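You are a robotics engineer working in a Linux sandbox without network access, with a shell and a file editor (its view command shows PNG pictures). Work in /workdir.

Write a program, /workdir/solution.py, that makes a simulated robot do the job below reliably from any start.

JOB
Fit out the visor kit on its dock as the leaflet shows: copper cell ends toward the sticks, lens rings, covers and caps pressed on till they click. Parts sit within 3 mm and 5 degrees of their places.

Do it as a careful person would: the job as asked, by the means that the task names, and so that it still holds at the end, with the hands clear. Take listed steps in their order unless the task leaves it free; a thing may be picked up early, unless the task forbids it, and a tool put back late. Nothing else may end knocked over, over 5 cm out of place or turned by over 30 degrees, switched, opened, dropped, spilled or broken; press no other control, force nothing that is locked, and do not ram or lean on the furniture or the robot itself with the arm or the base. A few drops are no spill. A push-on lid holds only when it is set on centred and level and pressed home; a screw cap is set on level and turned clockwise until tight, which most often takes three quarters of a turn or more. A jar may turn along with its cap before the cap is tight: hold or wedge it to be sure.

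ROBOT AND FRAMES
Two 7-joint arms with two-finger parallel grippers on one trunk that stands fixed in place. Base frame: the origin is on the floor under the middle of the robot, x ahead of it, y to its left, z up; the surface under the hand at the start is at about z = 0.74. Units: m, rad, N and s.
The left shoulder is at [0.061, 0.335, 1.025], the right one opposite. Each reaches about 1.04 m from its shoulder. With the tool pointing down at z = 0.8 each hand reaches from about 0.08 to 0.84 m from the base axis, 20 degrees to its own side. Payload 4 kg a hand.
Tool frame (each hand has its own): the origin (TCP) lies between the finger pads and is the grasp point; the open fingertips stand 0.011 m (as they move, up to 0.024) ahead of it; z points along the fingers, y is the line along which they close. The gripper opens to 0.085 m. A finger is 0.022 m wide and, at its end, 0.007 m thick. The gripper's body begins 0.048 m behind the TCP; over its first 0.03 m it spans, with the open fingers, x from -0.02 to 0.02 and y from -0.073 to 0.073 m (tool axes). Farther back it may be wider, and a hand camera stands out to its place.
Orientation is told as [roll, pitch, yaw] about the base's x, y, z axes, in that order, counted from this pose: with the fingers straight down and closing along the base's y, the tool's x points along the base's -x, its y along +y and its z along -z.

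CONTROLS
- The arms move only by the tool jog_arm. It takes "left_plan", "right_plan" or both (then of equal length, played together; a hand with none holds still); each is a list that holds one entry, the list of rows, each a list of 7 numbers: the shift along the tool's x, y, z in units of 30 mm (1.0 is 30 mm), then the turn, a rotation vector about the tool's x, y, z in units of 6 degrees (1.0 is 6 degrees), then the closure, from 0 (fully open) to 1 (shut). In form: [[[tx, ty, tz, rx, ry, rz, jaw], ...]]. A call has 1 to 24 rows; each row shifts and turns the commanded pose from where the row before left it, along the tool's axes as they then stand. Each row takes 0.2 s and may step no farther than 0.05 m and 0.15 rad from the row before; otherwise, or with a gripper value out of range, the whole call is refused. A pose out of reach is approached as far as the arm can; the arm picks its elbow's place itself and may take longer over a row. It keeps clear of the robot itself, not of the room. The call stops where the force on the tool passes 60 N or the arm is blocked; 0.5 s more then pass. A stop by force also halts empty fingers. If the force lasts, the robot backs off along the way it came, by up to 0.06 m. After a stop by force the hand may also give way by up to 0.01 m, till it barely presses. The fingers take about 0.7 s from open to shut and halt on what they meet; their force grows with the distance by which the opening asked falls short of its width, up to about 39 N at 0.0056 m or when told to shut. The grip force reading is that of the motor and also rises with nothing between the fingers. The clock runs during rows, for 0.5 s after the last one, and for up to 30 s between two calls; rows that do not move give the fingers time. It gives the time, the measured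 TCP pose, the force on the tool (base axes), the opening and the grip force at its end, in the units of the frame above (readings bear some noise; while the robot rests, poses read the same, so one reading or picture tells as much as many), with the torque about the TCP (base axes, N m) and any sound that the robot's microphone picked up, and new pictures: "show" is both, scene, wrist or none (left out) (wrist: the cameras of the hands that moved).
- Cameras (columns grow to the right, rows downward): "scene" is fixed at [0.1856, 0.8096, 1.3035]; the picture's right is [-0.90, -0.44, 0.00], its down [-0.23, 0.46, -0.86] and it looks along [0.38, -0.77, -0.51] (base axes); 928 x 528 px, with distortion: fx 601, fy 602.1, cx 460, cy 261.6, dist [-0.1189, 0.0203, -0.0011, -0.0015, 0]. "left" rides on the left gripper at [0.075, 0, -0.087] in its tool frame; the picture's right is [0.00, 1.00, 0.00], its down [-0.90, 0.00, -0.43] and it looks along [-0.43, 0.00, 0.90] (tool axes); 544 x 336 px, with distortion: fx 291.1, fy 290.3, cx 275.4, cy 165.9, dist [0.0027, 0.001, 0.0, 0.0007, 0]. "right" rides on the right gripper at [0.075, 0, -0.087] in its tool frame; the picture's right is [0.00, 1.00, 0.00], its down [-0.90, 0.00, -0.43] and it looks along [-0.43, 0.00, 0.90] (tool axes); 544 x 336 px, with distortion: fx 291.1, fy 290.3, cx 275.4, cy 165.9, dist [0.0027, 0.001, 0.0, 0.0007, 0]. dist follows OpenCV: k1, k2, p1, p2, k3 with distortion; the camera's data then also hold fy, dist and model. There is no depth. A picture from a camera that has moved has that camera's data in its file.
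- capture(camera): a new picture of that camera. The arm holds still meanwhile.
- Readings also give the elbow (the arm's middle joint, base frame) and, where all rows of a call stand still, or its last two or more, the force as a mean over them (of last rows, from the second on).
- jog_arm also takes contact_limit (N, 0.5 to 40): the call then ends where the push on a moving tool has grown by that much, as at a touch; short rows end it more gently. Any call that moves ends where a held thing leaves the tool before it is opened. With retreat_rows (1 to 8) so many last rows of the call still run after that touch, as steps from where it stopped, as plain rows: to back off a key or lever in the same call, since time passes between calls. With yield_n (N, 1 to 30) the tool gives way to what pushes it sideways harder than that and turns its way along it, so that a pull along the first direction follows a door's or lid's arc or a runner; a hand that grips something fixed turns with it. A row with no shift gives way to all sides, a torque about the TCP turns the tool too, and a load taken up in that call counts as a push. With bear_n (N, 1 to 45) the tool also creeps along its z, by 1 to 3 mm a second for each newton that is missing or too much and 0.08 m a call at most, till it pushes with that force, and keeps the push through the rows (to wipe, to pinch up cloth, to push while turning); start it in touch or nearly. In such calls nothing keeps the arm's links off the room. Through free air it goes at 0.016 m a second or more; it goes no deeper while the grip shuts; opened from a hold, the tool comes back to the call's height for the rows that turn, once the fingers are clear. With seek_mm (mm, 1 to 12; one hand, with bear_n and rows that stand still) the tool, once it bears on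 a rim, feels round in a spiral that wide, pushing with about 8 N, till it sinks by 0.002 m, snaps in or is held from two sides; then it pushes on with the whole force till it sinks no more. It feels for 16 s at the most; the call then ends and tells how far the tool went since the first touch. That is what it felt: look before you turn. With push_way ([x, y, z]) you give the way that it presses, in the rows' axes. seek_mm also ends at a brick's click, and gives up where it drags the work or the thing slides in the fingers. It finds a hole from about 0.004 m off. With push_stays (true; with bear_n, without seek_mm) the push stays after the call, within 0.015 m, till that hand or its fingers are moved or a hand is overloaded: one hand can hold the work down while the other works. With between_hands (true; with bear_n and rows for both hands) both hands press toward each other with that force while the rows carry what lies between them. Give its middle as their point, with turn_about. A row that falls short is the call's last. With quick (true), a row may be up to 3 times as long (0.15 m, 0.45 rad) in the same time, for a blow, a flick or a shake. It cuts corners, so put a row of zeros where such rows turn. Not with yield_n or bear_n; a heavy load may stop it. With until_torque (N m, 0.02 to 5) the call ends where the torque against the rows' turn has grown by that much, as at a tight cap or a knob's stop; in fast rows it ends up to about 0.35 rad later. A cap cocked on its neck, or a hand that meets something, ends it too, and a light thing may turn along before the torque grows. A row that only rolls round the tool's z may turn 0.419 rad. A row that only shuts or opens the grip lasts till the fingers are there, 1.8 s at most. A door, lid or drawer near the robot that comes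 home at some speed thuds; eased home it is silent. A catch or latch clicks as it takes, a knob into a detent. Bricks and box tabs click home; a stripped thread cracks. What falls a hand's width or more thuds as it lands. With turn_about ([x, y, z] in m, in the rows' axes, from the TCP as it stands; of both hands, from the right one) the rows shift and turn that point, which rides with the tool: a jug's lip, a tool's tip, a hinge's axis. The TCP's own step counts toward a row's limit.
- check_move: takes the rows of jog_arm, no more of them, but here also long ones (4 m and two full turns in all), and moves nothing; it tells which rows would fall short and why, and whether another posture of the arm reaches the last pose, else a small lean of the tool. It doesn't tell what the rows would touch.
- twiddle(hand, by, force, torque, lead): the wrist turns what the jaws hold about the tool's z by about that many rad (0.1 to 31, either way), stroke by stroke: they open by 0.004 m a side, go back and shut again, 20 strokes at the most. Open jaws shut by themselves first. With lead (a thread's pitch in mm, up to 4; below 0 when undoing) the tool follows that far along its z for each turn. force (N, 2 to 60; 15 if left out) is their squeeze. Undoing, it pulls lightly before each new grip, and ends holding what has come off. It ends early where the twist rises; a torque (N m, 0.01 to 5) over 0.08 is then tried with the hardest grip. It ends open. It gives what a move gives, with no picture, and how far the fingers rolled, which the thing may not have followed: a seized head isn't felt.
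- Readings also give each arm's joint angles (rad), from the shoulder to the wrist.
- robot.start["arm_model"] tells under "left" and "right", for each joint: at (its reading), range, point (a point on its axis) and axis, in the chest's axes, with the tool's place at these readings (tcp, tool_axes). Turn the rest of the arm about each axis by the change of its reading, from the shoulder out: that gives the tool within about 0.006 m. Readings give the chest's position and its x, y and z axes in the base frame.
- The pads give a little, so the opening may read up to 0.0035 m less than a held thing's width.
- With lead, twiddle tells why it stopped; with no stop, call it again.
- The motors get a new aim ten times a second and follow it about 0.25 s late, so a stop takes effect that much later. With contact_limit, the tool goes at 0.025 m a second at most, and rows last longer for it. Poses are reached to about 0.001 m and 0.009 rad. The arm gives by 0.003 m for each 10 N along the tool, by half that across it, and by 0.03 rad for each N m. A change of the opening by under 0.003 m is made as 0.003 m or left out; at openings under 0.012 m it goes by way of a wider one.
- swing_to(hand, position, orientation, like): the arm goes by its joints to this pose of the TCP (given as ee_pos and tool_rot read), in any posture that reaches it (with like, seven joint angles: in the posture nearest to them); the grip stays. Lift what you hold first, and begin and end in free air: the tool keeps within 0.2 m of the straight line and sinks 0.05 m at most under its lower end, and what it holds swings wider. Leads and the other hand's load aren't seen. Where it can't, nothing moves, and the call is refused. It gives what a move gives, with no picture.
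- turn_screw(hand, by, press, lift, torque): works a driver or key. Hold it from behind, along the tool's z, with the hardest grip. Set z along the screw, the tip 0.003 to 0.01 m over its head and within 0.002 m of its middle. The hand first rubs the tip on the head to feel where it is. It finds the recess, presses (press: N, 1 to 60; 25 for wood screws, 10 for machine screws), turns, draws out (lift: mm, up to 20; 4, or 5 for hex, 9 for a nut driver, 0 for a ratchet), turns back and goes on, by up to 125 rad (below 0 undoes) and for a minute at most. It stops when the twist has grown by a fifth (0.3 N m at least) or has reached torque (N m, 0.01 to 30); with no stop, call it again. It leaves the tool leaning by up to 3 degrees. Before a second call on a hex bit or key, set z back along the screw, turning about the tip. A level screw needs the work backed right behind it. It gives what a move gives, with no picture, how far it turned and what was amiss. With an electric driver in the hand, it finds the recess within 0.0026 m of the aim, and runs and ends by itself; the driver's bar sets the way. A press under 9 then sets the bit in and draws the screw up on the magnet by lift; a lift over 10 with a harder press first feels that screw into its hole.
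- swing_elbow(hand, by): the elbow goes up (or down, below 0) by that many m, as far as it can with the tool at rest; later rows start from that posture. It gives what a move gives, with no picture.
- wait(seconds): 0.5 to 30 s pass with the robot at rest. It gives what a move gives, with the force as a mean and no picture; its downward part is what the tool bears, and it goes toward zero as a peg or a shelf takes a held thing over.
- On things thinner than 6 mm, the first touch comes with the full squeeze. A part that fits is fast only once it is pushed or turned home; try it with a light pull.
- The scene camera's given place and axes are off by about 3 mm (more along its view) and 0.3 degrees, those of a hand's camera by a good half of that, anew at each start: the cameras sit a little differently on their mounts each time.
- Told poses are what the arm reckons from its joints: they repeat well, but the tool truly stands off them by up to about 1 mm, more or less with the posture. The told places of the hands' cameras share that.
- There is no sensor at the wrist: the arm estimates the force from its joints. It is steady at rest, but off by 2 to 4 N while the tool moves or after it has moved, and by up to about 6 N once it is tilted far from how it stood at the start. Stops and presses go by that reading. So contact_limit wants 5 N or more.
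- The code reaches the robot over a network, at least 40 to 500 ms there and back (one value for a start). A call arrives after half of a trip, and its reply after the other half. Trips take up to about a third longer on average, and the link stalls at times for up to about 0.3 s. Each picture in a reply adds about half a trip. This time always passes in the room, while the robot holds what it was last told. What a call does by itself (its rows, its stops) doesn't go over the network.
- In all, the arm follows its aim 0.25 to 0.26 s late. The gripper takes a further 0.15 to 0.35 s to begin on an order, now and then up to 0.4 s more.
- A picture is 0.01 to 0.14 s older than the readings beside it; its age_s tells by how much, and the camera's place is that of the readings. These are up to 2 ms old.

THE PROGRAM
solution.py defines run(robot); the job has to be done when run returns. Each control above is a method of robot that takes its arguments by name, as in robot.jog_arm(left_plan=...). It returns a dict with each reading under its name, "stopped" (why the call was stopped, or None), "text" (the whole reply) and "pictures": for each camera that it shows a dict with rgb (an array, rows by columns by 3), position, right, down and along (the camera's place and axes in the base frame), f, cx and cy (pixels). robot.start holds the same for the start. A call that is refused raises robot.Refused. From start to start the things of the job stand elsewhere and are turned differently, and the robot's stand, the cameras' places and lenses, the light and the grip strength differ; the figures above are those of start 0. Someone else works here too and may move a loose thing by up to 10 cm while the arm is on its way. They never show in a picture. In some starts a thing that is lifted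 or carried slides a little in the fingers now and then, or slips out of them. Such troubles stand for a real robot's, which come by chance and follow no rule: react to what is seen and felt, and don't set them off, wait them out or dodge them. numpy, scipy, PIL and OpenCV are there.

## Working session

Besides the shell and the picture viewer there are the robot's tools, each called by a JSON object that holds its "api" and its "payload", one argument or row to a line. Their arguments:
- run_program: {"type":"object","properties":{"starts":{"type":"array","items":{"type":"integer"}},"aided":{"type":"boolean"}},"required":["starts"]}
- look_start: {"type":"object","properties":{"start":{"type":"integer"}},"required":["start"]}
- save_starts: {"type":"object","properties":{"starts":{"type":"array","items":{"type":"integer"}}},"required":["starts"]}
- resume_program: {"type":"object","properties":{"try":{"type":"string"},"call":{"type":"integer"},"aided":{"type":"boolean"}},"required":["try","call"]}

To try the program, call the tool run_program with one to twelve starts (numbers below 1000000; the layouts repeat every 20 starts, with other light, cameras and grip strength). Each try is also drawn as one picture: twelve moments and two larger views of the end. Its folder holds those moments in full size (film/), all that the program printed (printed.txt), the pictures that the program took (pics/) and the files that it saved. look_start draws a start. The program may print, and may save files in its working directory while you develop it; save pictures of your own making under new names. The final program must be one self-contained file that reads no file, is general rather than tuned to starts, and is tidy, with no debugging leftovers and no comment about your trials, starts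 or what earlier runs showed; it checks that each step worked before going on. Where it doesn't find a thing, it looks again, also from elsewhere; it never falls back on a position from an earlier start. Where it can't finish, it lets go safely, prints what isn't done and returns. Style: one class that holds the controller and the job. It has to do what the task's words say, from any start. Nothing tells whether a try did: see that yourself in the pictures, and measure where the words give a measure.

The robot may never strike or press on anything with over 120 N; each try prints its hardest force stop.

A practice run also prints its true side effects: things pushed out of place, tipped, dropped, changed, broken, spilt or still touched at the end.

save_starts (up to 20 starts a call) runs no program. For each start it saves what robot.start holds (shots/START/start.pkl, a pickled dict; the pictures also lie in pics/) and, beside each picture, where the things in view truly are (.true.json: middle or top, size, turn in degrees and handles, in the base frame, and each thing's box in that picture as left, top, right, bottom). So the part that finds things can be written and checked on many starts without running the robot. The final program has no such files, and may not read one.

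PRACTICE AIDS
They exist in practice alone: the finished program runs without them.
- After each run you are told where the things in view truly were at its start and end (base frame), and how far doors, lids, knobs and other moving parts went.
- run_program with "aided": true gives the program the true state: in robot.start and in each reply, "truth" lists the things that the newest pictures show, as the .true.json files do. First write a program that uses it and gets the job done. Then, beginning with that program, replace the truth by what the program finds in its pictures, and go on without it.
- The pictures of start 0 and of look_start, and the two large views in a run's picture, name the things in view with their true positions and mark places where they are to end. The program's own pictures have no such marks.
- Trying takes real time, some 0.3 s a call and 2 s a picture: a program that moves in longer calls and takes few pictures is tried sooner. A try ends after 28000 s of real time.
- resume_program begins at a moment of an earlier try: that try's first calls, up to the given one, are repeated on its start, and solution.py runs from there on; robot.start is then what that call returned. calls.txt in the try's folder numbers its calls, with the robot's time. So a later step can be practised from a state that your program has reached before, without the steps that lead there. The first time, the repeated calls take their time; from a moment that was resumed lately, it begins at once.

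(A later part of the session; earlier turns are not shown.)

```bash
cd /workdir && sed -n 1,400p src/f_job.py
```

```text
class VisorKit:
    """The controller and the job."""

    def __init__(self, robot):
        self.robot = robot
        self.state = robot.start
        self.mount = {hand: CAMERA_IN_TOOL for hand in HANDS}
        self.bias = {hand: np.zeros(3) for hand in HANDS}
        self.tool = {hand: self.reading(hand) for hand in HANDS}
        self.jaws = {hand: WIDE_OPEN for hand in HANDS}
        self.hold = None
        self.clicked = False
        self.mirages = []
        self.board, self.leaflet = new_thing("board"), new_thing("leaflet")
        self.room = [new_thing("slab", frame(UP * TABLE_TOP)),
                     new_thing("slab", frame(SHOULDERS["right"] - (0, 0.14, 0), turn([-np.pi / 2, 0, 0])))]
        self.dock = new_thing("dock")
        self.parts = [new_thing(name) for name, host, places, *_ in STEPS
                      for _ in range(len(places) * (2 if host == "wand" else 1))]
        self.seats = [Record(name=name, host=host, poses=seated_poses(name.split()[-1], place), depth=depth * MM,
                             clicks=clicks, done=False)
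                      for name, kind, places, depth, clicks in STEPS
                      for host in [self.dock, *self.parts] if host.kind == kind for place in places]

    # Moving

    def reading(self, hand):
        axes = Rotation.from_euler("xyz", self.state[f"{hand}_tool_rot"]).as_matrix() @ POINTING_DOWN
        return frame(np.array(self.state[f"{hand}_ee_pos"]) - self.bias[hand], axes)

    def call(self, hand, control, /, **arguments):
        """Runs a control and notes what it reports; returns why it stopped early, or an empty text."""
        self.state = control(**arguments)
        self.tool[hand] = self.reading(hand)
        self.clicked |= any(word in str(self.state.get("heard")) for word in ("snap", "click"))
        if self.hold and self.state[f"{self.hold.hand}_opening"] < self.hold.width - 0.007:
            part = self.give_up_hold()
            raise RuntimeError(f"the {part.name} slipped out of the fingers")
        return self.state["stopped"] or ("out of reach" if "out of reach" in self.state["text"] else "")

    def follow(self, hand, poses, **options):
        """Moves the tool through the poses; returns why it stopped early, or an empty text."""
        closure = 1 - self.jaws[hand] / WIDE_OPEN
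        while poses:
            batch, poses = poses[:24], poses[24:]
            steps = [inverse(a) @ b for a, b in zip([self.tool[hand], *batch], batch)]
            rows = [np.r_[step[:3, 3] / 0.03, turn_vector(step) / np.radians(6), closure] for step in steps]
            stopped = self.call(hand, self.robot.jog_arm, **{f"{hand}_plan": [np.round(rows, 5).tolist()]}, **options)
            if "left the tool" in stopped:
                self.set_jaws(hand, self.jaws[hand])
                reached = np.argmin([np.abs(pose - self.tool[hand]).sum() for pose in batch])
                poses = between(self.tool[hand], batch[reached]) + batch[reached + 1:] + poses
            elif stopped:
                return stopped
        return ""

    def line(self, hand, goal, stride=0.04, **options):
        return self.follow(hand, between(self.tool[hand], goal, stride=stride), **options)

    def set_jaws(self, hand, opening):
        self.jaws[hand] = min(opening, WIDE_OPEN)
        self.follow(hand, [self.tool[hand]])

    def things(self, but=None):
        """Everything on the table whose place is known."""
        return [thing for thing in (self.board, self.dock, *self.parts) if thing.pose is not None and thing is not but]

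    def headroom(self, hand, poses, opening=None):
        """The least room that the hand and its load have at the poses."""
        points, margins = hand_points(round(self.hold.width if self.hold else opening or self.jaws[hand], 3))
        if self.hold:
            load = carry(self.hold.pose, self.hold.part.model.edges[::5, :3])
            points, margins = np.vstack([points, load]), np.r_[margins, np.zeros(len(load))]
        idle = new_thing("hand", self.tool[OTHER_HAND[hand]] @ frame(axes=turn([np.pi, 0, 0])))
        swept = np.vstack([carry(pose, points) for pose in poses])
        return (distance_to([idle, *self.room, *self.things()], swept) - np.tile(margins, len(poses))).min()

    def open_wide(self, hand):
        """Opens the empty hand fully, higher up if there is no room for that where it is."""
        if self.jaws[hand] < WIDE_OPEN:
            poses = [shifted(self.tool[hand], UP * lift) for lift in np.arange(0, 0.1, 0.015)]
            pose = next((pose for pose in poses if self.headroom(hand, [pose], WIDE_OPEN) > 0.012), poses[-1])
            if pose is not poses[0]:
                self.line(hand, pose)
            self.set_jaws(hand, WIDE_OPEN)

    def elbow_room(self, hand):
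        """Lifts the elbow if it has wandered sideways; returns how far it then is from the walls."""
        sideways = unit(np.cross(UP, wrist_of(self.tool[hand]) - SHOULDERS[hand]))
        for _ in range(2):
            if abs((self.state[f"{hand}_elbow"] - SHOULDERS[hand]) @ sideways) > 0.06:
                self.call(hand, self.robot.swing_elbow, hand=hand, by=0.3)
        return distance_to(self.room, np.array([self.state[f"{hand}_elbow"]]), 0.3)[0] - ELBOW_RADIUS

    def cross(self, hand, poses):
        """Follows a long way, in stretches too short for the elbow to wander into a wall."""
        while poses:
            room = self.elbow_room(hand)
            wrists = distance_to(self.room[-1:], np.array([wrist_of(pose) for pose in (self.tool[hand], *poses)]), 2.0)
            wander = np.cumsum(0.016 + np.maximum(-np.diff(wrists), 0))
            count = max(np.searchsorted(wander, room), 1)
            stopped = self.follow(hand, poses[:count])
            if stopped:
                raise RuntimeError(f"the {hand} hand was stopped on its way: {stopped}")
            poses = poses[count:]

    def crossing(self, hand, stops):
        """The poses of a way through the stops, or None if the arm can't follow it."""
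        angles = [arm_angles(hand, stop, 0.08) for stop in stops]
        if any(each is None for each in angles):
            return None
        poses = [stops[0]]
        for start, end, a, b in zip(stops, stops[1:], angles, angles[1:]):
            poses += between(start, end, HANDS[hand] * (b[6] - a[6]), 0.03)
        return poses if all(arm_angles(hand, pose, 0.08) is not None for pose in poses) else None

    def travel(self, hand, goal):
        """Goes up, across and down to the goal, no higher than the things on the way require."""
        start = self.tool[hand]
        for room, pull, height in product((0.014, 0.006, 0.0), (0, 0.15, 0.3), np.arange(0, 0.2, 0.02)):
            level = min(start[2, 3], goal[2, 3]) + height
            ends = [shifted(pose, UP * max(level - pose[2, 3], 0)) for pose in (start, goal)]
            inner = [shifted(pose, (SHOULDERS[hand] - pose[:3, 3]) * (1, 1, 0) * pull) for pose in ends] if pull else []
            across = self.crossing(hand, [ends[0], *inner, ends[1]])
            if across and self.headroom(hand, across) > room:
                rise = between(start, ends[0]) + ends[:1] if level > start[2, 3] + MM else []
                sink = ends[1:] + between(ends[1], goal) if level > goal[2, 3] + MM else []
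                self.cross(hand, rise + across[1:] + sink)
                return
        raise RuntimeError(f"the {hand} hand has no free way")

    def rest_pose(self, hand):
        return frame((0.38, 0.36 * HANDS[hand], 0.98), turn(UP * np.pi) @ POINTING_DOWN)

    def swing(self, hand, goal):
        """Goes by the joints to the posture with the elbow up."""
        orientation = Rotation.from_matrix(goal[:3, :3] @ POINTING_DOWN).as_euler("xyz")
        self.call(hand, self.robot.swing_to, hand=hand, position=goal[:3, 3].tolist(), orientation=orientation.tolist(),
                  like=arm_angles(hand, goal).tolist())

    def park(self, hand):
        rest = self.rest_pose(hand)
        if np.linalg.norm(self.tool[hand][:3, 3] - rest[:3, 3]) > 0.01:
            self.travel(hand, rest)

    # Looking

    def look(self, hand):
        picture = self.robot.capture(camera=hand)["pictures"][hand]
        view = make_view(picture, self.state[f"{hand}_opening"], self.mount[hand])
        self.bias[hand] += (self.reading(hand)[:3, 3] - view.tool[:3, 3]) / 2
        self.tool[hand] = view.tool
        return view

    def calibrate(self, hand, views):
        """Finds how the camera sits on the hand from where the open fingers show."""
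        model = Record(**vars(MODELS["jaws"]))
        model.edges = model.edges[model.edges[:, 1] < 0.022]
        view = Record(**vars(views[0]))
        view.image, view.pose, view.fingers = np.mean([each.image for each in views], axis=0), CAMERA_IN_TOOL, None
        jaws = frame(axes=turn([-np.pi / 2, 0, 0]))
        spread = (0.002,) * 3 + (0.003,) * 3
        pose, share = best_fit(fit_pose(model, shifted(jaws, shift), [view], spread, (8, 6, 4, 3, 2, 1.5), prior=jaws)
                               for shift in product((-3 * MM, 0, 3 * MM), repeat=3))
        self.note("calibrated", hand, (pose[:3, 3] / MM), share)  #DEV
        if share > 0.5:
            self.mount[hand] = jaws @ inverse(pose) @ CAMERA_IN_TOOL
            for each in views:
                each.pose = each.tool @ self.mount[hand]

    def sweep(self, hand, lean, xs, *ys):
        """Pictures of this hand's half of the table."""
        self.park(OTHER_HAND[hand])
        self.open_wide(hand)
        axes = turn([0, -lean, 0]) @ turn(UP * np.pi) @ POINTING_DOWN
        (near, far), (inner, outer) = xs, ys[hand == "right"]
        places = ((near, inner), (far, inner), (far, outer), (near, outer))
        poses = [frame(np.r_[place, 1.1] - axes @ CAMERA_IN_TOOL[:3, 3], axes) for place in places]
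        views = self.view_from(hand, [pose for pose in poses if self.is_free(hand, pose)])
        if self.mount[hand] is CAMERA_IN_TOOL:
            self.calibrate(hand, views)
        return views

    def furnish(self, views):
        """Places the leaflet behind the board and the wall on its right, for the arms to keep off."""
        self.leaflet.pose = find_leaflet(self.board, views)
        wall = new_thing("slab", self.board.pose @ frame((0.605, 0, 0), turn([0, -np.pi / 2, 0])))
        self.room[1:] = [self.leaflet, wall]

    def move_to_pose(self, thing, pose):
        """Notes a thing's new pose, or None if it isn't on the table; what is seated on it goes along."""
        thing.pose = pose
        for part in self.parts:
            if part.seat and part.seat.host is thing:
                self.move_to_pose(part, None if pose is None else pose @ part.local)

    def surroundings(self, thing):
        """The known things other than this one and what is seated on it."""
        def rides(part):
            return part.seat is not None and (part.seat.host is thing or rides(part.seat.host))
        return [other for other in self.things(thing) if not rides(other)]

    def supports(self, thing):
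        """What a thing may lie on: the board and, once it has been handled, anything unlike itself."""
        return [other for other in self.surroundings(thing) if other is self.board or thing.handled and other.name != thing.name]

    def resting_poses(self, thing, pose):
        """The ways in which a thing could rest at that place, the nearest first."""
        supports, poses = self.supports(thing), []

        def floor(points):
            ceiling = np.maximum(points[:, 2] + 5 * MM, max(middle_of(thing, pose)[2], TABLE_TOP + 0.01))
            return floor_height(supports, points, ceiling)

        for nudge in np.array([(1, 1), (1, -1), (-1, 1), (-1, -1)]) * max(thing.model.half.max() / 12, 2 * MM):
            rest = settle(thing, pose, floor, nudge)
            if all(np.linalg.norm((rest - other)[2, :3]) > 0.02 for other in poses):
                poses.append(rest)
        return sorted(poses, key=lambda rest: np.linalg.norm((rest - pose)[2, :3]))

    def refine(self, thing, guess, views, reach):
        """Fits a thing as resting on its supports, or freely if that explains the pictures far better."""
        others, reaches = self.surroundings(thing), np.geomspace(reach, 1.5, 6)

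        def fit_resting(pose):
            for stage in np.split(reaches, 3):
                pose, share = fit_pose(thing.model, self.resting_poses(thing, pose)[0], views, LEVEL, stage, others)
            return pose, share

        free, free_share = fit_pose(thing.model, guess, views, LOOSE, reaches, others)
        starts = self.resting_poses(thing, guess) + self.resting_poses(thing, free)[:1]
        fits = [fit_resting(start) for start in starts]
        floors = floor_height([self.board], carry(free, thing.model.edges[:, :3]))
        if 0.7 < np.mean(floors == floors.min()) < 1:
            fits.append(fit_pose(thing.model, levelled(thing, free, floors.min()), views, LEVEL, reaches, others))
        pose, share = best_fit(fits)
        raised = middle_of(thing, free)[2] - middle_of(thing, starts[-1])[2]
        self.note("   refine", thing.name, free_share, [round(f[1], 2) for f in fits], np.degrees(np.linalg.norm(pose[2, :3] - free[2, :3])), (middle_of(thing, free) - middle_of(thing, pose)) / MM)  #DEV
        if raised > -1.5 * MM and free_share > share + 0.15:
            pose, share = free, free_share - 0.1
        return unrolled(thing, pose), share

    def is_vacant(self, points, radius):
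        """Whether a part of that radius could lie at the points: on the table, clear of the leaflet."""
        local, by_leaflet = (carry(inverse(thing.pose), points) for thing in (self.board, self.leaflet))
        is_clear = (by_leaflet[..., 1] < -radius / 2) | (np.abs(by_leaflet[..., 0]) > (LEAFLET_WIDTH + radius) / 2)
        return (np.abs(local[..., 0]) < 0.57) & (local[..., 1] > -0.36) & is_clear

    def judge(self, thing, guess, views):
        """Fits a thing from a guess; returns the pose, and how well that explains the pictures."""
        middle, others = middle_of(thing, guess), self.things(thing)
        near = [view for view in views if in_sight(view, carry(guess, thing.model.edges[::9, :3]), []).mean() > 0.2]
        if not near:
            return guess, 0
        pixel = min(np.linalg.norm(view.pose[:3, 3] - middle) / view.focal[0] for view in near)
        reach = np.clip((3 * MM + thing.model.half.max() / 25) / pixel, 4, 10)
        pose, share = self.refine(thing, guess, near, reach)
        score = share * colour_match(thing, pose, near, others) ** 0.7
        middle = middle_of(thing, pose)
        score *= distance_to([other for other in others if other.name == thing.name], middle[None])[0] > 6 * MM
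        fixed = [other for other in self.surroundings(thing) if other.seat or other is self.dock]
        score *= max(1 - 5 * np.mean(distance_to(fixed, carry(pose, thing.model.edges[:, :3])) < -4 * MM), 0)
        score *= 0.75 ** sum(name == thing.name and np.linalg.norm(at - middle) < 0.015 for name, at in self.mirages)
        self.note("  cand", thing.name, share, score, middle_of(thing, pose) / MM, pose[2, :3])  #DEV
        return pose, score

    def search(self, thing, views):
        """The best pose of a thing in the pictures, and its score."""
        best = self.search_as(thing, views, USUAL.get(thing.kind, [FLAT]), 8, (None, 0))
        if thing.handled:
            best = self.search_as(thing, views, FALLEN.get(thing.kind, []), 8, best)
            for attitude in LEANING if best[1] < SURE and thing.kind != "cap" else ():
                best = self.search_as(thing, views, [attitude], 3, best)
        if best[1] > 0.15 and (thing.kind == "cap" or thing.kind in ROUND and thing.handled and best[1] < SURE):
            best = self.try_attitudes(thing, *best, views)
        return self.polish(thing, *best, views)

    def search_as(self, thing, views, attitudes, tries, best):
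        """Tries to better a pair of pose and score with the thing lying in one of the attitudes."""
        others = [other for other in self.surroundings(thing) if other is not self.board]
        covers = [self.leaflet, *(other for other in others if other.kind == "visor" and not thing.handled)]

        def allowed(points):
            room = distance_to(others, points.reshape(-1, 3) + UP * 0.007, 0.007).reshape(points.shape[:2])
            return self.is_vacant(points, thing.model.half[:2].min()) & (room > 0.006)

        peaks = [peak for attitude in attitudes
                 for peak in likely_poses(thing.name, attitude, views, self.supports(thing), covers, allowed, 6)]
        peaks.sort(key=lambda peak: -peak[0])
        for coarse, guess in peaks[:tries]:
            if coarse < max(0.15, 0.7 * peaks[0][0] * (best[1] > 0.5)):
                break
            self.note(" peak", coarse)  #DEV
            for angle in (0, np.pi) if thing.kind in ("dock", "visor", "pad") else (0,):
                best = best_fit([best, self.judge(thing, spun(thing, guess, guess[:3, 2] * angle), views)])
        return best

    def try_attitudes(self, thing, pose, score, views):
        """Tries a round part at its place standing either way up, and lying or leaning in every direction."""
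        tilts = (-90,) if score > SURE or not thing.handled else (-55, -90, -125)
        angles = [FLAT, OVER, *product(tilts, [0], range(0, 360, 30))]
        ways = Rotation.from_euler("xyz", angles, degrees=True).as_matrix()
        guesses = [frame(middle_of(thing, pose), way) @ frame(-thing.model.middle) for way in ways]
        return best_fit([(pose, score)] + [self.judge(thing, guess, views) for guess in guesses])

    def polish(self, thing, pose, score, views):
        """Tries a middling match again from a little to each side and, if the thing may have fallen, turned over."""
        if not 0.15 < score < SURE:
            return pose, score
        steps = resting_frame(thing, pose)[:3, :2].T * max(thing.model.half.max() / 15, 3 * MM)
        guesses = [shifted(pose, step) for step in (*steps, *-steps)]
        guesses += [spun(thing, pose, axis * np.pi) for axis in pose[:3, :3].T if thing.handled]
        best = best_fit([(pose, score)] + [self.judge(thing, guess, views) for guess in guesses])
        return self.polish(thing, *best, views) if best[1] > score + 0.03 else best

    def find_board(self, views):
        """Fits the board to the edges of its colour, which shadows don't share."""
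        hues = [Record(**{**vars(view), "image": 100 + 200 * view.shades[..., :2]}) for view in views]
        spread, others = (0.005, 0.005, 0.0002, 1e-4, 1e-4, 0.02), self.things(self.board)
        self.board.pose, share = best_fit(fit_pose(self.board.model, guess, hues, spread, things=others)
                                          for guess in likely_boards(views))
        self.note("FOUND", "board", share, self.board.pose[:3, 3] / MM)  #DEV

    def find_all(self, views, enough):
        """Checks the loose things' places and searches for those that aren't there; returns those not found."""
        loose = [part for part in self.parts if not part.seat]
        loose = [self.dock, *sorted(loose, key=lambda part: (part.kind == "cover", -part.model.half.max()))]
        known = [(None, 0) if thing.pose is None else self.judge(thing, thing.pose, views) for thing in loose]
        for thing, (_, score) in zip(loose[1:], known[1:]):
            if score < 0.5:
                self.move_to_pose(thing, None)
        for thing, (pose, score) in zip(loose, known):
            if score < 0.5:
                pose, score = best_fit([(pose, score + 0.05), self.search(thing, views)])
            self.note("FOUND", thing.name, score, pose is not None and middle_of(thing, pose) / MM, pose is not None and pose[2, :3])  #DEV
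            if score > enough:
                self.move_to_pose(thing, pose)
        return [thing for thing in loose if thing.pose is None]

    def find_strays(self, views):
        """Takes a part that merely lies in its seat for loose again if it shows clearly somewhere else."""
        for part in self.parts:
            if part.seat and part.pose is not None and not needs_pressing(part.seat):
                here = self.score_in_place(part, views)
                pose, score = self.search(part, views) if here < FOUND else (None, 0)
                self.note("FOUND in seat", part.name, here, score)  #DEV
                if score > max(here + 0.15, 0.35) and not lies_in(part, pose, part.seat):
                    part.seat.done, part.seat = False, None
                    self.move_to_pose(part, pose)

    def score_in_place(self, thing, views):
        """How well the pictures bear out that a thing is where it was."""
        others = self.things(thing)
        pose, share = fit_pose(thing.model, thing.pose, views, SEATED, (4, 3, 2, 1.5), others)
        return share * colour_match(thing, pose, views, others) ** 0.5

    def survey(self, least):
        """Looks over the table in at least so many rounds, and in further ones until everything is found."""
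        views = []
        for count, sweep in enumerate(SWEEPS, 1):
            views += [view for hand in HANDS for view in self.sweep(hand, *sweep)]
            if count < min(least, len(SWEEPS)):
                continue
            is_first = self.board.pose is None
            self.find_board(views)
            if is_first:
                self.furnish(views)
            missing = self.find_all(views, FOUND if count < len(SWEEPS) else FAINT)
            if not missing:
                break
            for thing in missing:
                thing.handled = thing is not self.dock
        self.find_strays(views)

    def relocate(self, part, views):
        """Finds the part in pictures from close by; returns whether it is there."""
        pose, score = self.judge(part, part.pose, views)
        if score < SURE or part.kind == "cap" or part.handled:
            pose, score = best_fit([(pose, score + 0.05), self.search(part, views)])
        self.note("relocated", part.name, score, (middle_of(part, pose) - middle_of(part)) / MM, pose[2, :3])  #DEV
        if score > FOUND:
            self.move_to_pose(part, right_way_round(part, pose, views))
        return score > FOUND

    def is_free(self, hand, tool):
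        return arm_angles(hand, tool) is not None and self.headroom(hand, [tool]) > 0.016

    def lookout(self, hand, tool, height):
        """Two poses to look from: one off to the side, then one straight over the tool pose."""
        over = max((shifted(tool, UP * lift) for lift in np.arange(height, 0.2, 0.015)),
                   key=lambda pose: (arm_angles(hand, pose, 0.04) is not None, round(min(self.headroom(hand, [pose]), 0.016), 3)))
        inward = unit((SHOULDERS[hand] - over[:3, 3]) * (1, 1, 0))
        sides = sorted((tool[:3, 1], -tool[:3, 1]), key=lambda side: -side @ inward)
        for lift, side in product((0.03, 0.06, 0.09), (*sides, inward)):
            aside = shifted(over, UP * lift + side * (1, 1, 0) * 0.055)
            if self.is_free(hand, aside):
                return [aside, over]
        return [over]
```

```bash
cd /workdir && sed -n 401,720p src/f_job.py
```

```text
    def view_from(self, hand, poses):
        views = []
        for pose in poses:
            self.travel(hand, pose)
            views.append(self.look(hand))
        return views

    def fit_together(self, things, views, reaches, shifts):
        """Fits things as one body, starting from several shifts in mm; returns the first one's pose and the share."""
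        model, others = joined(things), [other for other in self.things() if all(other is not each for each in things)]
        return best_fit(fit_pose(model, shifted(things[0].pose, np.r_[shift, 0] * MM), views, SEATED, reaches, others)
                        for shift in shifts)

    def refit_host(self, host, views):
        """Measures the place of the kit as a whole, then more finely that of the thing that is to take a part."""
        fitted = [part for part in self.parts if part.seat and part.seat.done and part.pose is not None]
        kit = [self.dock, *(part for part in fitted if part.kind != "cell")]
        before = host.pose  #DEV
        pose, share = self.fit_together(kit, views, (16, 11, 8, 6, 4, 3), [(0, 0)])
        if share < 0.45:
            pose, share = self.fit_together(kit, views, (16, 11, 8, 6, 4, 3), product((-9, 0, 9), repeat=2))
        self.move_to_pose(self.dock, pose)
        clicked_on = [part for part in fitted if part.seat.host is host and part.seat.clicks]
        pose, share = self.fit_together([host, *clicked_on], views, (4, 3, 2, 1.5), [(0, 0), *product((-1.6, 1.6), repeat=2)])
        self.note("host", host.name, (middle_of(host, pose) - middle_of(host, before)) / MM, np.degrees(turn_vector(pose @ inverse(before))), share)  #DEV
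        if share < FOUND:
            raise RuntimeError(f"the {host.name} is not where it was")
        self.move_to_pose(host, pose)
        if host.seat:
            host.local = inverse(host.seat.host.pose) @ pose

    def check_hold(self, views):
        """Measures how the part sits between the fingers, and whether it has slid or drooped."""
        hold, part = self.hold, self.hold.part
        near = [Record(**{**vars(view), "pose": self.mount[hold.hand], "tool": np.eye(4), "load": []}) for view in views]
        opening = self.state[f"{hold.hand}_opening"]
        model = squeezed(part.model, hold.pose[1, :3], opening) if part.kind == "cap" else part.model

        def fit(x, z, droop, pitch, spread):
            guess = frame((x * MM, 0, z * MM), turn([droop, pitch, 0])) @ hold.pose
            return fit_pose(model, guess, near, spread, (8, 6, 4, 3, 2, 1.5, 1.5))

        fits = [fit(0, 0, 0, 0, GRIPPED)]
        pitches = np.arange(-2, 3) * min(6 * MM / part.model.half.max(), 0.35)
        droops = (-0.18, -0.09, 0.09, 0.18) if part.kind == "pad" else ()
        slides = [*product([0], range(-12, 10, 4), [0], pitches), *product([0], (0, 5), droops, pitches[1:4])]
        fits += [fit(*slide, SLID) for slide in (slides if fits[0][1] < 0.7 else [(0, 0, 0, 0)])]
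        fits += [fit(x, 0, 0, 0, GRIPPED) for x in (-6, 6) if fits[0][1] < 0.7]
        colours = np.array([colour_match(part, views[-1].tool @ pose, views[-1:], []) + 0.01 for pose, _ in fits])
        scores = [share for _, share in fits] * (colours / colours.max()) ** 0.7
        scores -= [15 * abs(middle_of(part, pose) - middle_of(part, hold.pose))[0] for pose, _ in fits]
        scores[0] += 0.1
        pose = fits[scores.argmax()][0]
        self.note("hold", (middle_of(part, pose) - middle_of(part, hold.pose)) / MM, np.degrees(turn_vector(pose @ inverse(hold.pose))), scores[0] - 0.1, "SLID" if scores.argmax() else "or", 0, 0, scores[1:].max())  #DEV
        if scores.max() < FOUND:
            raise RuntimeError(f"the {part.name} does not sit as it was gripped")
        hold.pose = pose
        for view in views:
            view.load = [Record(model=part.model, pose=view.tool @ hold.pose)]

    # Planning

    def effort(self, hand, tool, opening, obstacles):
        """How awkward it is to have the fingers there; infinite if they can't be."""
        lean = tilt_of(-tool[:3, 2])
        angles = [arm_angles(hand, shifted(tool, UP * lift)) for lift in (0, 0.12)]
        if lean > 1.05 or angles[0] is None or angles[1] is None:
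            return np.inf
        points, margins = hand_points(round(min(opening, WIDE_OPEN), 3))
        points = carry(tool, points)
        room = (distance_to(obstacles, points, 0.012) - margins).min()
        if room < 0.7 * MM:
            return np.inf
        side_room = (distance_to(obstacles, points + UP * 4 * MM, 0.012) - margins).min()
        strain = max(abs(angles[0][6]) - 2.3, 0) + 2 * max(0.5 - angles[1][3], 0) + 4 * max(-HANDS[hand] * tool[1, 3] - 0.15, 0)
        strain += 30 * (0.11 - distance_to(self.room, wrist_of(tool)[None], 0.11)[0])
        return 1.5 * lean + 0.2 * lean * np.sign(-tool[2, 0]) + strain + max(5 * MM - side_room, 0) / (2.5 * MM) + max(1.5 * MM - room, 0) / MM

    def detour(self, hand, tool):
        """The cost of taking the hand from where it is to a pose."""
        change = inverse(self.tool[hand]) @ tool
        return 0.15 * np.linalg.norm(turn_vector(change)) + np.linalg.norm(change[:3, 3])

    def plan(self, part, goals):
        """The best hand and grip to bring the part to one of goals(grip), which yields (dislike, pose, seat)."""
        best, known = None, {}

        def effort(hand, tool, opening, obstacles):
            key = hand, opening, (tool.round(4) + 0.0).tobytes()
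            if key not in known:
                known[key] = self.effort(hand, tool, opening, obstacles)
            return known[key]

        chance = np.random.default_rng(part.troubles)
        grips = [(dislike + 0.4 * part.troubles * chance.random(), grip, width) for dislike, grip, width in grips_on(part)]
        grips.sort(key=lambda grip: grip[0] + 3 * tilt_of(-(part.pose @ grip[1])[:3, 2]))
        for hand in HANDS:
            parked = new_thing("hand", self.rest_pose(OTHER_HAND[hand]) @ frame((0, 0, 0.2), turn([np.pi, 0, 0])))
            around = [parked, *self.room, *self.surroundings(part)]
            for dislike, grip, width in grips:
                tool = part.pose @ grip
                cost = dislike + self.detour(hand, tool)
                if best and cost + 1.3 * tilt_of(-tool[:3, 2]) >= best.cost:
                    continue
                pick, gap = min((effort(hand, tool, width + gap, [part, *around]) + extra, gap)
                                for gap, extra in ((0.014, 0), (0.008, 0.3), (0.005, 0.9)))
                pick = max(pick, effort(hand, tool, width - 0.002, around)) if pick < np.inf else pick
                if pick == np.inf:
                    continue
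                for extra, goal, seat in goals(grip):
                    total = cost + pick + extra
                    end = goal @ grip
                    if best and total + 1.3 * tilt_of(-end[:3, 2]) >= best.cost:
                        continue
                    if part.kind == "cell" and seat:
                        end = shifted(end, UP * 0.01)
                    total += effort(hand, end, width + 0.006, around)
                    if total < (best.cost if best else np.inf):
                        best = Record(cost=total, hand=hand, grip=grip, width=width, gap=gap, goal=goal, seat=seat)
        return best

    def seat_goals(self, seats):
        goals = [(0, seat.host.pose @ pose, seat) for seat in seats for pose in seat.poses]
        return lambda grip: goals

    def free_spots(self, part):
        """Level places near the robot with room for the fingers and the part, or a large part's middle; best first."""
        radius = min(np.linalg.norm(part.model.half[:2] if is_upright(part) else part.model.half), 0.044)
        ring = outline(1, 1, 1, 0.3)[0]
        spots = []
        for x, y in product(np.arange(0.33 + radius, 0.82, 0.015), np.arange(-0.36, 0.37, 0.03)):
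            floors = floor_height([self.board], (x, y) + ring * (radius + 0.012))
            floor = floors.max()
            around = np.vstack([np.insert((x, y) + ring * r, 2, floor + 0.007, axis=1)
                                for r in np.linspace(0, radius + 0.027, 6)])
            if np.ptp(floors) < MM and distance_to(self.surroundings(part), around).min() > 0.006:
                spots.append(np.array([x, y, floor]))
        spots.sort(key=lambda spot: np.hypot(spot[0] - 0.42, spot[1]) + 0.3 * np.linalg.norm(spot - middle_of(part)))
        chosen = []
        for spot in spots:
            if all(np.linalg.norm(spot - other) > 0.06 for other in chosen):
                chosen.append(spot)
        return chosen[:10]

    def has_room(self, part, pose):
        """Whether the whole part would lie on level ground there, clear of everything else."""
        points = carry(pose, part.model.edges[::4, :3])
        others = [other for other in self.surroundings(part) if other is not self.board]
        is_level = np.ptp(floor_height([self.board], points)) < MM and points[:, 0].min() > 0.32
        return is_level and distance_to(others, points).min() > 0.012

    def spot_goals(self, part, spots, turns=()):
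        """Poses of the part set down at the spots, as it lies or tipped toward upright by one of the turns.

        A part that is left lying has its top end toward the robot or the side, where a hand gets at it."""
        rest = (inverse(resting_frame(part, part.pose)) @ part.pose)[:3, :3]
        up, points = own_up(part.kind), part.model.edges[:, :3] - part.model.middle

        def tips(closing):
            if not turns:
                return [np.zeros(3)]
            if abs(closing @ rest @ up) > 0.5:
                return [np.cross(rest @ up, UP) * TOPPLING]
            balance = np.degrees(np.arctan2((points @ rest.T @ np.cross(closing, UP)).max(), (points @ rest[2]).max()))
            return [closing * angle * way for angle in turns if angle > balance + 7 for way in (1, -1)]

        def goals(grip):
            for tip in tips(rest @ grip[:3, 1]):
                angle, axes = np.linalg.norm(tip), turn(np.radians(tip)) @ rest
                if angle and (axes @ up)[2] < (rest @ up)[2] + 0.45:
                    continue
                for (rank, spot), yaw in product(enumerate(spots), np.arange(12) * np.pi / 6):
                    goal = frame(spot - UP * (points @ axes[2]).min(), turn(UP * yaw) @ axes) @ frame(-part.model.middle)
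                    toward = goal[0, :3] @ up
                    is_handy = angle or abs((axes @ up)[2]) > 0.5 or -0.8 < toward < -0.2
                    if is_handy and (part.model.half.max() < 0.05 or self.has_room(part, goal)):
                        yield 0.1 * rank + round(90 - angle) % 90 / 25 + max(toward, 0), goal, None
        return goals

    def progress(self, part, seats):
        """The best plan that seats the part or, if it isn't upright, tips it toward that."""
        if is_upright(part):
            return self.plan(part, self.seat_goals(seats))
        return self.plan(part, self.spot_goals(part, self.free_spots(part), TIPPING.get(part.kind, TIPPING["other"])))

    def next_move(self, part, seats):
        """A plan that makes progress if there is a good one, else one to a free spot from where there is.

        Without seats, a plan that only takes the part out of the way."""
        if not seats:
            spots = [spot for spot in self.free_spots(part) if np.linalg.norm(spot - middle_of(part)) > 0.08]
            return self.plan(part, self.spot_goals(part, spots))
        best = self.progress(part, seats)
        for spot in self.free_spots(part) if best is None or best.cost > 3.8 else ():
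            plan = self.plan(part, self.spot_goals(part, [spot]))
            if plan:
                there, part.pose = part.pose, plan.goal
                onward = self.progress(part, seats)
                part.pose = there
                if onward:
                    return best if best and best.cost < plan.cost + onward.cost + 1 else plan
        return best

    def lying_about(self, but):
        return [part for part in self.parts if part is not but and part.pose is not None and not part.seat]

    def occupant(self, part, seat):
        """Another loose part that takes up room in the seat, if any."""
        room = carry(seat.host.pose @ seat.poses[0], part.model.edges[:, :3])
        inside = np.vstack([room, (room + room.mean(axis=0)) / 2])
        return next((other for other in self.lying_about(part) if distance_to([other], inside).min() < 0), None)

    def hindrance(self, part, seats):
        """The loose part without which there would be a move for this one, if any."""
        places = [middle_of(part), *(carry(seat.host.pose, seat.poses[0][:3, 3]) for seat in seats)]
        for other in self.lying_about(part):
            if distance_to([other], np.array(places), 0.12).min() < 0.12:
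                there, other.pose = other.pose, None
                plan = self.next_move(part, seats)
                other.pose = there
                if plan and self.next_move(other, []):
                    return other
        return None

    def pressing_pose(self, part, opening):
        """The hand and tool pose that set the fingertips squarely on the middle of a seated part."""
        seat = part.seat
        top = middle_of(part, seat.poses[0]) + UP * abs(own_up(part.kind) @ part.model.half)
        options = []
        for hand, angle, pitch in product(HANDS, range(90, 450, 30 if part.kind in ("ring", "cap") else 180), (0, 8, -8, 16, -16)):
            lean = np.radians(pitch)
            axes = turn(UP * np.radians(angle)) @ POINTING_DOWN @ turn([0, lean, 0])
            pinch = top + UP * (6 * abs(np.sin(lean)) + 6 * np.cos(lean) + 5) * MM
            tool = seat.host.pose @ frame(pinch - axes[:, 2] * (fingertip(opening) - 0.011), axes)
            cost = 3 * abs(lean) + self.detour(hand, tool)
            options.append((cost + self.effort(hand, shifted(tool, UP * 4 * MM), opening, self.room + self.things(part)), hand, tool))
        cost, hand, tool = min(options, key=lambda option: option[0])
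        if cost == np.inf:
            raise RuntimeError(f"no finger gets at the {part.name}")
        return hand, tool

    # Handling

    def rise(self, hand, up=UP, by=0.045):
        self.line(hand, shifted(self.tool[hand], up * by), stride=0.015)

    def approach(self, part, seats, plan):
        """Looks at the part from over its grip, and plans anew, until plan and sight agree; None if they don't."""
        misses, doubts = 0, 0
        for _ in range(7):
            if plan is None:
                break
            hand, aimed = plan.hand, part.pose @ plan.grip
            self.note("plan", part.name, hand, plan.cost, plan.gap, bool(plan.seat), np.degrees(tilt_of(-aimed[:3, 2])), np.degrees(tilt_of(-(plan.goal @ plan.grip)[:3, 2])))  #DEV
            self.park(OTHER_HAND[hand])
            self.open_wide(hand)
            views = self.view_from(hand, self.lookout(hand, aimed, 0.05 + part.model.half.max() / 2))
            if not self.relocate(part, views):
                misses += 1
                if misses < 2:
                    continue
                self.mirages.append((part.name, middle_of(part)))
                raise RuntimeError(f"the {part.name} is not where it was")
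            plan = self.next_move(part, seats)
            if plan and plan.hand == hand and is_near(aimed, part.pose @ plan.grip):
                if self.hover(part, plan) or doubts:
                    return plan
                doubts += 1
        return None

    def hover(self, part, plan):
        """Takes the fingers to just over the grip; returns whether the part still lies there."""
        tool = part.pose @ plan.grip
        self.set_jaws(plan.hand, plan.width + plan.gap)
        self.line(plan.hand, shifted(tool, way_out(tool) * 0.04))
        score = self.score_in_place(part, [self.look(plan.hand)])
        self.note("hover", part.name, score)  #DEV
        return score > FOUND

    def close_on(self, hand, width):
        """Shuts the fingers firmly on something of that width; returns where they stopped."""
        self.set_jaws(hand, width - 0.011 if width > 0.025 else 0)
        return self.state[f"{hand}_opening"]

    def pick_up(self, part, plan):
        hand, tool = plan.hand, part.pose @ plan.grip
        up = way_out(tool)
        self.line(hand, tool, stride=0.005, contact_limit=8)
        if self.height_over(hand, tool, up) > 2.5 * MM:
            self.report(hand, tool, "met")  #DEV
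            raise RuntimeError(f"the fingers met something at the {part.name}")
        opening = self.close_on(hand, plan.width)
        if opening > plan.width + 0.002:
            self.set_jaws(hand, opening + 0.006)
            self.rise(hand, up, 1.5 * MM)
            opening = self.close_on(hand, plan.width)
        self.note("gripped", opening, self.state[f"{hand}_grasp_force"], self.state[f"{hand}_contact_force"], (self.tool[hand][:3, 3] - tool[:3, 3]) / MM)  #DEV
        part.handled |= opening > self.jaws[hand] + 2 * MM
        if not -0.004 < opening - plan.width < 0.002:
            self.set_jaws(hand, max(opening, plan.width) + plan.gap)
            raise RuntimeError(f"the fingers missed the {part.name}")
        self.hold = Record(hand=hand, part=part, pose=inverse(plan.grip), width=plan.width, origin=part.pose)
        self.move_to_pose(part, None)
        self.clicked, part.rejections = False, 0
        self.line(hand, shifted(self.tool[hand], up * 0.025), stride=0.01)

    def height_over(self, hand, tool, up):
        return (self.tool[hand][:3, 3] - tool[:3, 3]) @ up

    def give_up_hold(self):
        """Notes that the held part is no longer held, and where it left the hand."""
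        hold, self.hold = self.hold, None
        self.move_to_pose(hold.part, unrolled(hold.part, self.tool[hold.hand] @ hold.pose))
        return hold.part

    def let_go(self, up, by=0.045):
        hand, width = self.hold.hand, self.hold.width
        self.give_up_hold()
        self.set_jaws(hand, width + 0.006)
```

```bash
cd /workdir && sed -n 721,990p src/f_job.py; cat src/z_debug.py; cat t.py
```

```text
        self.rise(hand, up, by)

    def set_down(self, goal):
        """Lowers the held part to a pose until it touches, and leaves it there."""
        hand, part = self.hold.hand, self.hold.part
        tool = goal @ inverse(self.hold.pose)
        self.travel(hand, self.lookout(hand, tool, 0.02)[-1])
        self.line(hand, shifted(tool, -UP * 3 * MM), stride=0.003, contact_limit=6)
        self.report(hand, tool, "down")  #DEV
        if part.kind == "pad":
            self.let_go(-tool[:3, 2], 0.08)
        else:
            self.let_go(way_out(tool))
        self.move_to_pose(part, self.resting_poses(part, part.pose)[0])

    def dislodge(self, part):
        """Drags a part that no grip gets at with the shut fingertips, toward where there is most room."""
        others = [other for other in self.surroundings(part) if other is not self.board] + self.room[1:]
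        points, chance = carry(part.pose, spaced(part.model.edges[:, :3], 60)), np.random.default_rng(part.troubles)

        def room_toward(way):
            rooms = [distance_to(others, points + way * share, 0.015).mean() for share in (0.3, 0.6, 1)]
            return sum(rooms) + 3 * MM * chance.random() - (not self.is_vacant(middle_of(part) + 2 * way, 0.03))

        way = max((turn(UP * angle)[0] * 0.045 for angle in np.arange(16) * np.pi / 8), key=room_toward)
        options = []
        for hand, point, yaw in product(HANDS, points[points[:, 2] > middle_of(part)[2]], np.arange(6) * np.pi / 3):
            tool = frame(point + UP * fingertip(0), turn(UP * yaw) @ POINTING_DOWN)
            effort = sum(self.effort(hand, shifted(tool, way * share), 0, others) for share in (0, 0.5, 1))
            off_middle = np.linalg.norm((point - middle_of(part))[:2])
            options.append((effort / 3 + self.detour(hand, tool) + 40 * off_middle + chance.random(), hand, tool))
        cost, hand, tool = min(options, key=lambda option: option[0])
        self.note("DRAG", part.name, cost, hand, way, tool[:3, 3])  #DEV
        if cost < np.inf:
            part.handled = True
            self.reach_over(hand, tool, 0.0)
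            if self.line(hand, shifted(tool, -UP * 6 * MM), stride=0.003, contact_limit=6):
                self.follow(hand, between(self.tool[hand], shifted(self.tool[hand], way), stride=0.005), bear_n=6)
                self.report(hand, tool, "dragged")  #DEV
            self.rise(hand)

    def reach_over(self, hand, tool, opening):
        """Brings the empty hand to a little over a tool pose, with its fingers that far apart."""
        self.park(OTHER_HAND[hand])
        self.travel(hand, self.lookout(hand, tool, 0.03)[-1])
        self.set_jaws(hand, opening)

    def bear(self, hand, up, force, **options):
        """Pushes against the direction up with a force in N."""
        way = (-up @ self.tool[hand][:3, :3]).round(4).tolist()
        self.follow(hand, [self.tool[hand]] * 9, bear_n=force, push_way=way, **options)

    def bear_home(self, hand, tool, up, forces):
        """Pushes ever harder toward a tool pose, until there is a click or the fingers stray from it."""
        for force in forces:
            x, y, z = self.tool[hand][:3, 3] - tool[:3, 3]
            if self.clicked or np.hypot(x, y) > 5.5 * MM or z < -7 * MM:
                break
            self.bear(hand, up, force)
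            self.report(hand, tool, f"press{force}")  #DEV

    def ease_off(self, hand, up):
        self.bear(hand, up, 6)
        self.rise(hand, up, 3 * MM)

    def line_up(self, seat, local):
        """Holds the part just over its seat, by sight; returns the tool's pose with the part in the seat."""
        hand = self.hold.hand
        views = self.view_from(hand, self.lookout(hand, seat.host.pose @ local @ inverse(self.hold.pose), seat.depth + 0.03))
        for gap in (0.008, 0.004):
            self.check_hold(views)
            self.refit_host(seat.host, views)
            tool = seat.host.pose @ local @ inverse(self.hold.pose)
            if arm_angles(hand, tool, 0.08) is None or tilt_of(-tool[:3, 2]) > 1.1:
                raise RuntimeError(f"the {seat.name} sits too far askew in the fingers")
            self.line(hand, shifted(tool, seat.host.pose[:3, 2] * (seat.depth + gap)), stride=0.005, contact_limit=8)
            if gap > 0.004:
                views.append(self.look(hand))
        return tool

    def finger_stop(self, seat, tool):
        """How far over the tool pose the fingers come down on the host."""
        points, up = carry(tool, hand_points(round(self.hold.width, 3))[0]), seat.host.pose[:3, 2]
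        lifts = np.arange(0, 0.02, MM)
        return next((lift for lift in lifts if distance_to([seat.host], points + up * lift).min() > 0), lifts[-1])

    def push_in(self, seat, tool):
        """Lowers the held part into its seat and pushes; returns whether it went in as far as the fingers let it."""
        hand, up = self.hold.hand, seat.host.pose[:3, 2]
        stop = self.finger_stop(seat, tool)
        enough = seat.depth - MM if seat.name == "cell" else max(stop + 2.5 * MM, 3.5 * MM)

        def is_in():
            return self.clicked or self.height_over(hand, tool, up) < enough

        self.line(hand, shifted(tool, -up * 0.002), stride=0.002, contact_limit=8)
        self.report(hand, tool, f"touch(stop{stop / MM:.0f})")  #DEV
        self.bear(hand, up, 12 if seat.clicks else 8)
        self.report(hand, tool, "press1")  #DEV
        if not is_in() and seat.name != "cell":
            self.bear(hand, up, 10, seek_mm=4)
            self.report(hand, tool, "seek")  #DEV
        went_in = is_in()
        if seat.clicks and went_in and stop < 2 * MM:
            self.bear_home(hand, tool, up, (22, 32))
        self.ease_off(hand, up)
        self.report(hand, tool, "eased")  #DEV
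        return went_in or self.clicked

    def insert(self, plan):
        """Brings the held part into its seat, trying afresh if it catches, and lets go of it."""
        seat, part, up = plan.seat, self.hold.part, plan.seat.host.pose[:3, 2]
        local = inverse(seat.host.pose) @ plan.goal
        if not self.push_in(seat, self.line_up(seat, local)):
            self.rise(plan.hand, up, 0.02)
            tool = self.line_up(seat, local)
            if not self.push_in(seat, tool) and self.height_over(plan.hand, tool, up) > seat.depth - MM:
                raise RuntimeError(f"the {part.name} does not go into its place")
        self.let_go(up)
        self.move_to_pose(part, seat.host.pose @ local)

    def press(self, part):
        """Presses a part that lies in its seat home with the fingertips; returns whether it went home."""
        seat, up = part.seat, part.seat.host.pose[:3, 2]
        opening = {"ring": 0.034, "cover": 0.01}.get(part.kind, 0.0)
        hand, tool = self.pressing_pose(part, opening)
        self.reach_over(hand, tool, opening)
        self.line(hand, shifted(tool, up * 0.02))
        self.line(hand, shifted(tool, -up * 0.002), stride=0.003, contact_limit=8)
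        self.report(hand, tool, "ftouch")  #DEV
        if self.height_over(hand, tool, up) < seat.depth + 2 * MM:
            self.bear_home(hand, tool, up, (15, 25, 35, 45 if seat.clicks else 40))
        self.ease_off(hand, up)
        self.report(hand, tool, "feased")  #DEV
        is_down = self.height_over(hand, tool, up) < 3 * MM
        self.rise(hand, up)
        return self.clicked if seat.clicks else is_down

    def inspect(self, part):
        """Looks at a part from two sides and notes its pose; returns whether it lies in its seat."""
        seat = part.seat
        hand = min(HANDS, key=lambda name: np.linalg.norm(self.tool[name][:3, 3] - middle_of(part)))
        self.open_wide(hand)
        views = self.view_from(hand, self.lookout(hand, self.tool[hand], 0.015)[::-1])
        self.refit_host(seat.host, views)
        others = self.things(part)
        if part.kind == "cell":
            self.note("seated cell", colour_match(part, part.pose, views, others))  #DEV
            return colour_match(part, part.pose, views, others) > FOUND
        seated = seat.host.pose @ nearest_seated(part)
        pose, share = best_fit(fit_pose(part.model, shifted(seated, UP * lift * MM), views, LOOSE, things=others)
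                               for lift in (0, 3, 6))
        flush, flush_share = fit_pose(part.model, seated, views, FLUSH, (4, 3, 2, 1.5), others)
        self.note("seated", part.name, seat_error(part, pose, seat)[0] / MM, np.degrees(seat_error(part, pose, seat)[1]), share, flush_share, self.clicked)  #DEV
        if flush_share + 0.06 > share and seat_error(part, pose, seat)[0][2] < 2.5 * MM:
            pose, share = flush, flush_share
        part.local = inverse(seat.host.pose) @ pose
        self.move_to_pose(part, pose)
        return share > FOUND and lies_in(part, pose, seat)

    def secure(self, part, seat):
        """Presses a part that lies in its seat home if it needs that; its click or a look tells that it sits."""
        part.seat, part.local = seat, inverse(seat.host.pose) @ part.pose
        try:
            if seat.clicks:
                seat.done = self.clicked or self.inspect(part) and self.press(part)
            else:
                seat.done = (not needs_pressing(seat) or self.press(part)) and self.inspect(part)
        finally:
            part.seat = seat if seat.done else None
        self.clicked = False
        if not seat.done:
            part.rejections += 1
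            raise RuntimeError(f"the {part.name} does not sit right")
        if seat.clicks:
            part.local = nearest_seated(part)
            self.move_to_pose(part, seat.host.pose @ part.local)

    def recover(self, troubles):
        """Puts back what is held, draws the hands clear and looks everything over, the more the more troubles."""
        for hand in HANDS:
            if self.tool[hand][2, 3] < TABLE_TOP + 0.13:
                self.rise(hand)
        if self.hold:
            self.set_down(self.hold.origin)
        self.survey(1 + troubles // 3)

    # The job

    def next_step(self):
        """The open seats of the leaflet's first unfinished step, and the part to go on with."""
        seats = [seat for seat in self.seats if not seat.done]
        parts = [part for part in self.parts if seats and part.name == seats[0].name and not part.seat]
        part = min(parts, key=lambda part: part.troubles // 3, default=None)
        return part, [seat for seat in seats if seat.name == part.name]

    def advance(self, part, seats):
        """Takes a part one move nearer to sitting in one of the seats, or clears its way."""
        if part.pose is None or self.dock.pose is None:
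            raise RuntimeError(f"the {part.name if part.pose is None else 'dock'} is nowhere to be seen")
        for seat, other in product(seats, self.lying_about(None)):
            if other.name == part.name and lies_in(other, other.pose, seat) and other.rejections < 2:
                self.secure(other, seat)
                return
        free = [seat for seat in seats if not self.occupant(part, seat)]
        plan = self.next_move(part, free) if free else None
        if plan is None:
            other = self.hindrance(part, free) if free else self.occupant(part, seats[0])
            if other is not None:
                part, free, plan = other, [], self.next_move(other, [])
        plan = self.approach(part, free, plan)
        if plan is None:
            self.dislodge(part)
            raise RuntimeError(f"no grip on the {part.name}")
        self.pick_up(part, plan)
        if plan.seat:
            self.insert(plan)
            self.secure(part, plan.seat)
        else:
            self.set_down(plan.goal)

    def work(self):
        """Goes through the leaflet, looking everything over at the start, after any trouble and at the end."""
        attempts, must_look = Counter(), True
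        while must_look or self.next_step()[0]:
            part, seats = self.next_step()
            attempts[part and part.name] += 1
            if max(attempts.values()) > ATTEMPTS:
                return
            try:
                if must_look:
                    self.recover(part.troubles if part else 0)
                    part, seats = self.next_step()
                if part:
                    self.advance(part, seats)
                must_look = part is not None and not self.next_step()[0]
            except (RuntimeError, ValueError, self.robot.Refused) as trouble:
                print(f"Trying again: {trouble}.")
                self.note("TROUBLE", trouble)  #DEV
                must_look = True
                if part:
                    part.troubles += 1

    def withdraw(self):
        """Lets go of anything held where it finds support, and takes both hands clear."""
        if self.hold:
            hand = self.hold.hand
            self.line(hand, shifted(self.tool[hand], -UP * 0.3), stride=0.005, contact_limit=6)
            self.let_go(UP)
        for hand in HANDS:
            self.park(hand)

    def run(self):
        try:
            for hand in reversed(HANDS):
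                self.swing(hand, self.rest_pose(hand))
            self.work()
            self.withdraw()
        except (RuntimeError, ValueError, self.robot.Refused) as trouble:
            print(f"Stopped: {trouble}.")
        undone = [seat.name for seat in self.seats if not seat.done]
        print(f"Not done: {', '.join(undone)}." if undone else "The kit is fitted out.")


def run(robot):
    VisorKit(robot).run()
import pickle,time,traceback,builtins
np.set_printoptions(precision=2,suppress=True,linewidth=250)
_out=open('notes.txt','w');_log=[]
def _note(self,*a):
    print('%.0f'%self.state['t'],*[round(float(x),4 if abs(x)<0.1 else 2) if isinstance(x,(float,np.floating)) else x for x in a],file=_out,flush=True)
def _report(self,hand,tool,tag):
    st=self.state
    self.note('   ',tag,(self.tool[hand][:3,3]-tool[:3,3])/MM,st[hand+'_contact_force'],st[hand+'_opening'],(st['stopped'] or '')[:60],{k:v for k,v in st.items() if not k.startswith(('left_','right_','chest')) and 'joints' not in k and k not in('text','t','stopped','pictures','truth')})
VisorKit.note=_note;VisorKit.report=_report
class _Spy:
    def __init__(s,r): s.r=r;s.start=r.start;s.Refused=r.Refused;s.n=0;s.low=0;s.last=r.start;s.txt=open('texts.txt','w')
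    def __getattr__(s,k):
        def f(**a):
            o=getattr(s.r,k)(**a);s.n+=1;s.last=o
            if s.n>2 and 'right_elbow' in o: s.low=min(s.low,o['right_elbow'][1])
            print('#',s.n,k,{q:(len(v[0]) if q.endswith('plan') else v) for q,v in a.items()},[(h[0],o[h+'_ee_pos'],o[h+'_contact_force'],o[h+'_opening'],o[h+'_elbow'][1]) for h in HANDS if h+'_plan' in a],'\n'+'\n'.join(l for l in o['text'].split('\n') if not l.startswith(('left','right','chest','truth'))) [:700],file=s.txt,flush=True)
            return o
        return f
_look=VisorKit.look
def _look2(self,hand):
    v=_look(self,hand);o=self.robot.last;v.truth=o.get('truth');v.n=self.robot.n
    j=self.state[hand+'_joint angles']
    _log.append(dict(joints=j,n=v.n,t=self.state['t'],hand=hand,pic=o['pictures'][hand],truth=v.truth,opening=self.state[hand+'_opening'],mount=self.mount[hand],hold=self.hold and (self.hold.part.name,self.hold.pose.copy()),things=[(t.name,t.pose.copy()) for t in self.things()]))
    return v
VisorKit.look=_look2
def run(robot):
    t0=time.time();k=VisorKit(_Spy(robot))
    try: k.run()
    except Exception: print(traceback.format_exc()[-150:]);print(traceback.format_exc(),file=_out,flush=True)
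    pickle.dump(_log,open('log.pkl','wb'));print('real',round(time.time()-t0),'cpu',round(time.process_time()),'wall',k.room[-1].pose[1,3].round(3),'elbow',k.robot.low)
from sv import *
k,vs,es=state('024_209',320,349,300);L=load('024_start209')
k.furnish([make_view(e['pic'],e['opening'],[x for x in L if x['hand']==e['hand']][-1]['mount']) for e in L[:8]])
th=max([p for p in k.parts if p.name=='cell'],key=lambda p:p.pose[1,3]);th.pose=None
t0=time.time();pose,sc=k.search(th,vs);print(sc,middle_of(th,pose),time.time()-t0)
th.pose=pose;pickle.dump(pose,open('/tmp/cell.pkl','wb'))
print('gap',distance_to([k.leaflet],carry(pose,th.model.edges[:,:3])).min())
seats=[s for s in k.seats if s.name=='cell'];
for s in k.seats:
    if s.name=='wand':
        w=[p for p in k.parts if p.name=='wand' and not p.seat][0];w.seat=s;w.pose=s.host.pose@s.poses[0];s.done=True
t0=time.time();p=k.next_move(th,seats);print(p and (p.cost,p.hand,bool(p.seat)),time.time()-t0)
k.reach_over=lambda *a:None;k.line=lambda *a,**o:'';k.rise=lambda *a:None
k.dislodge(th)
```

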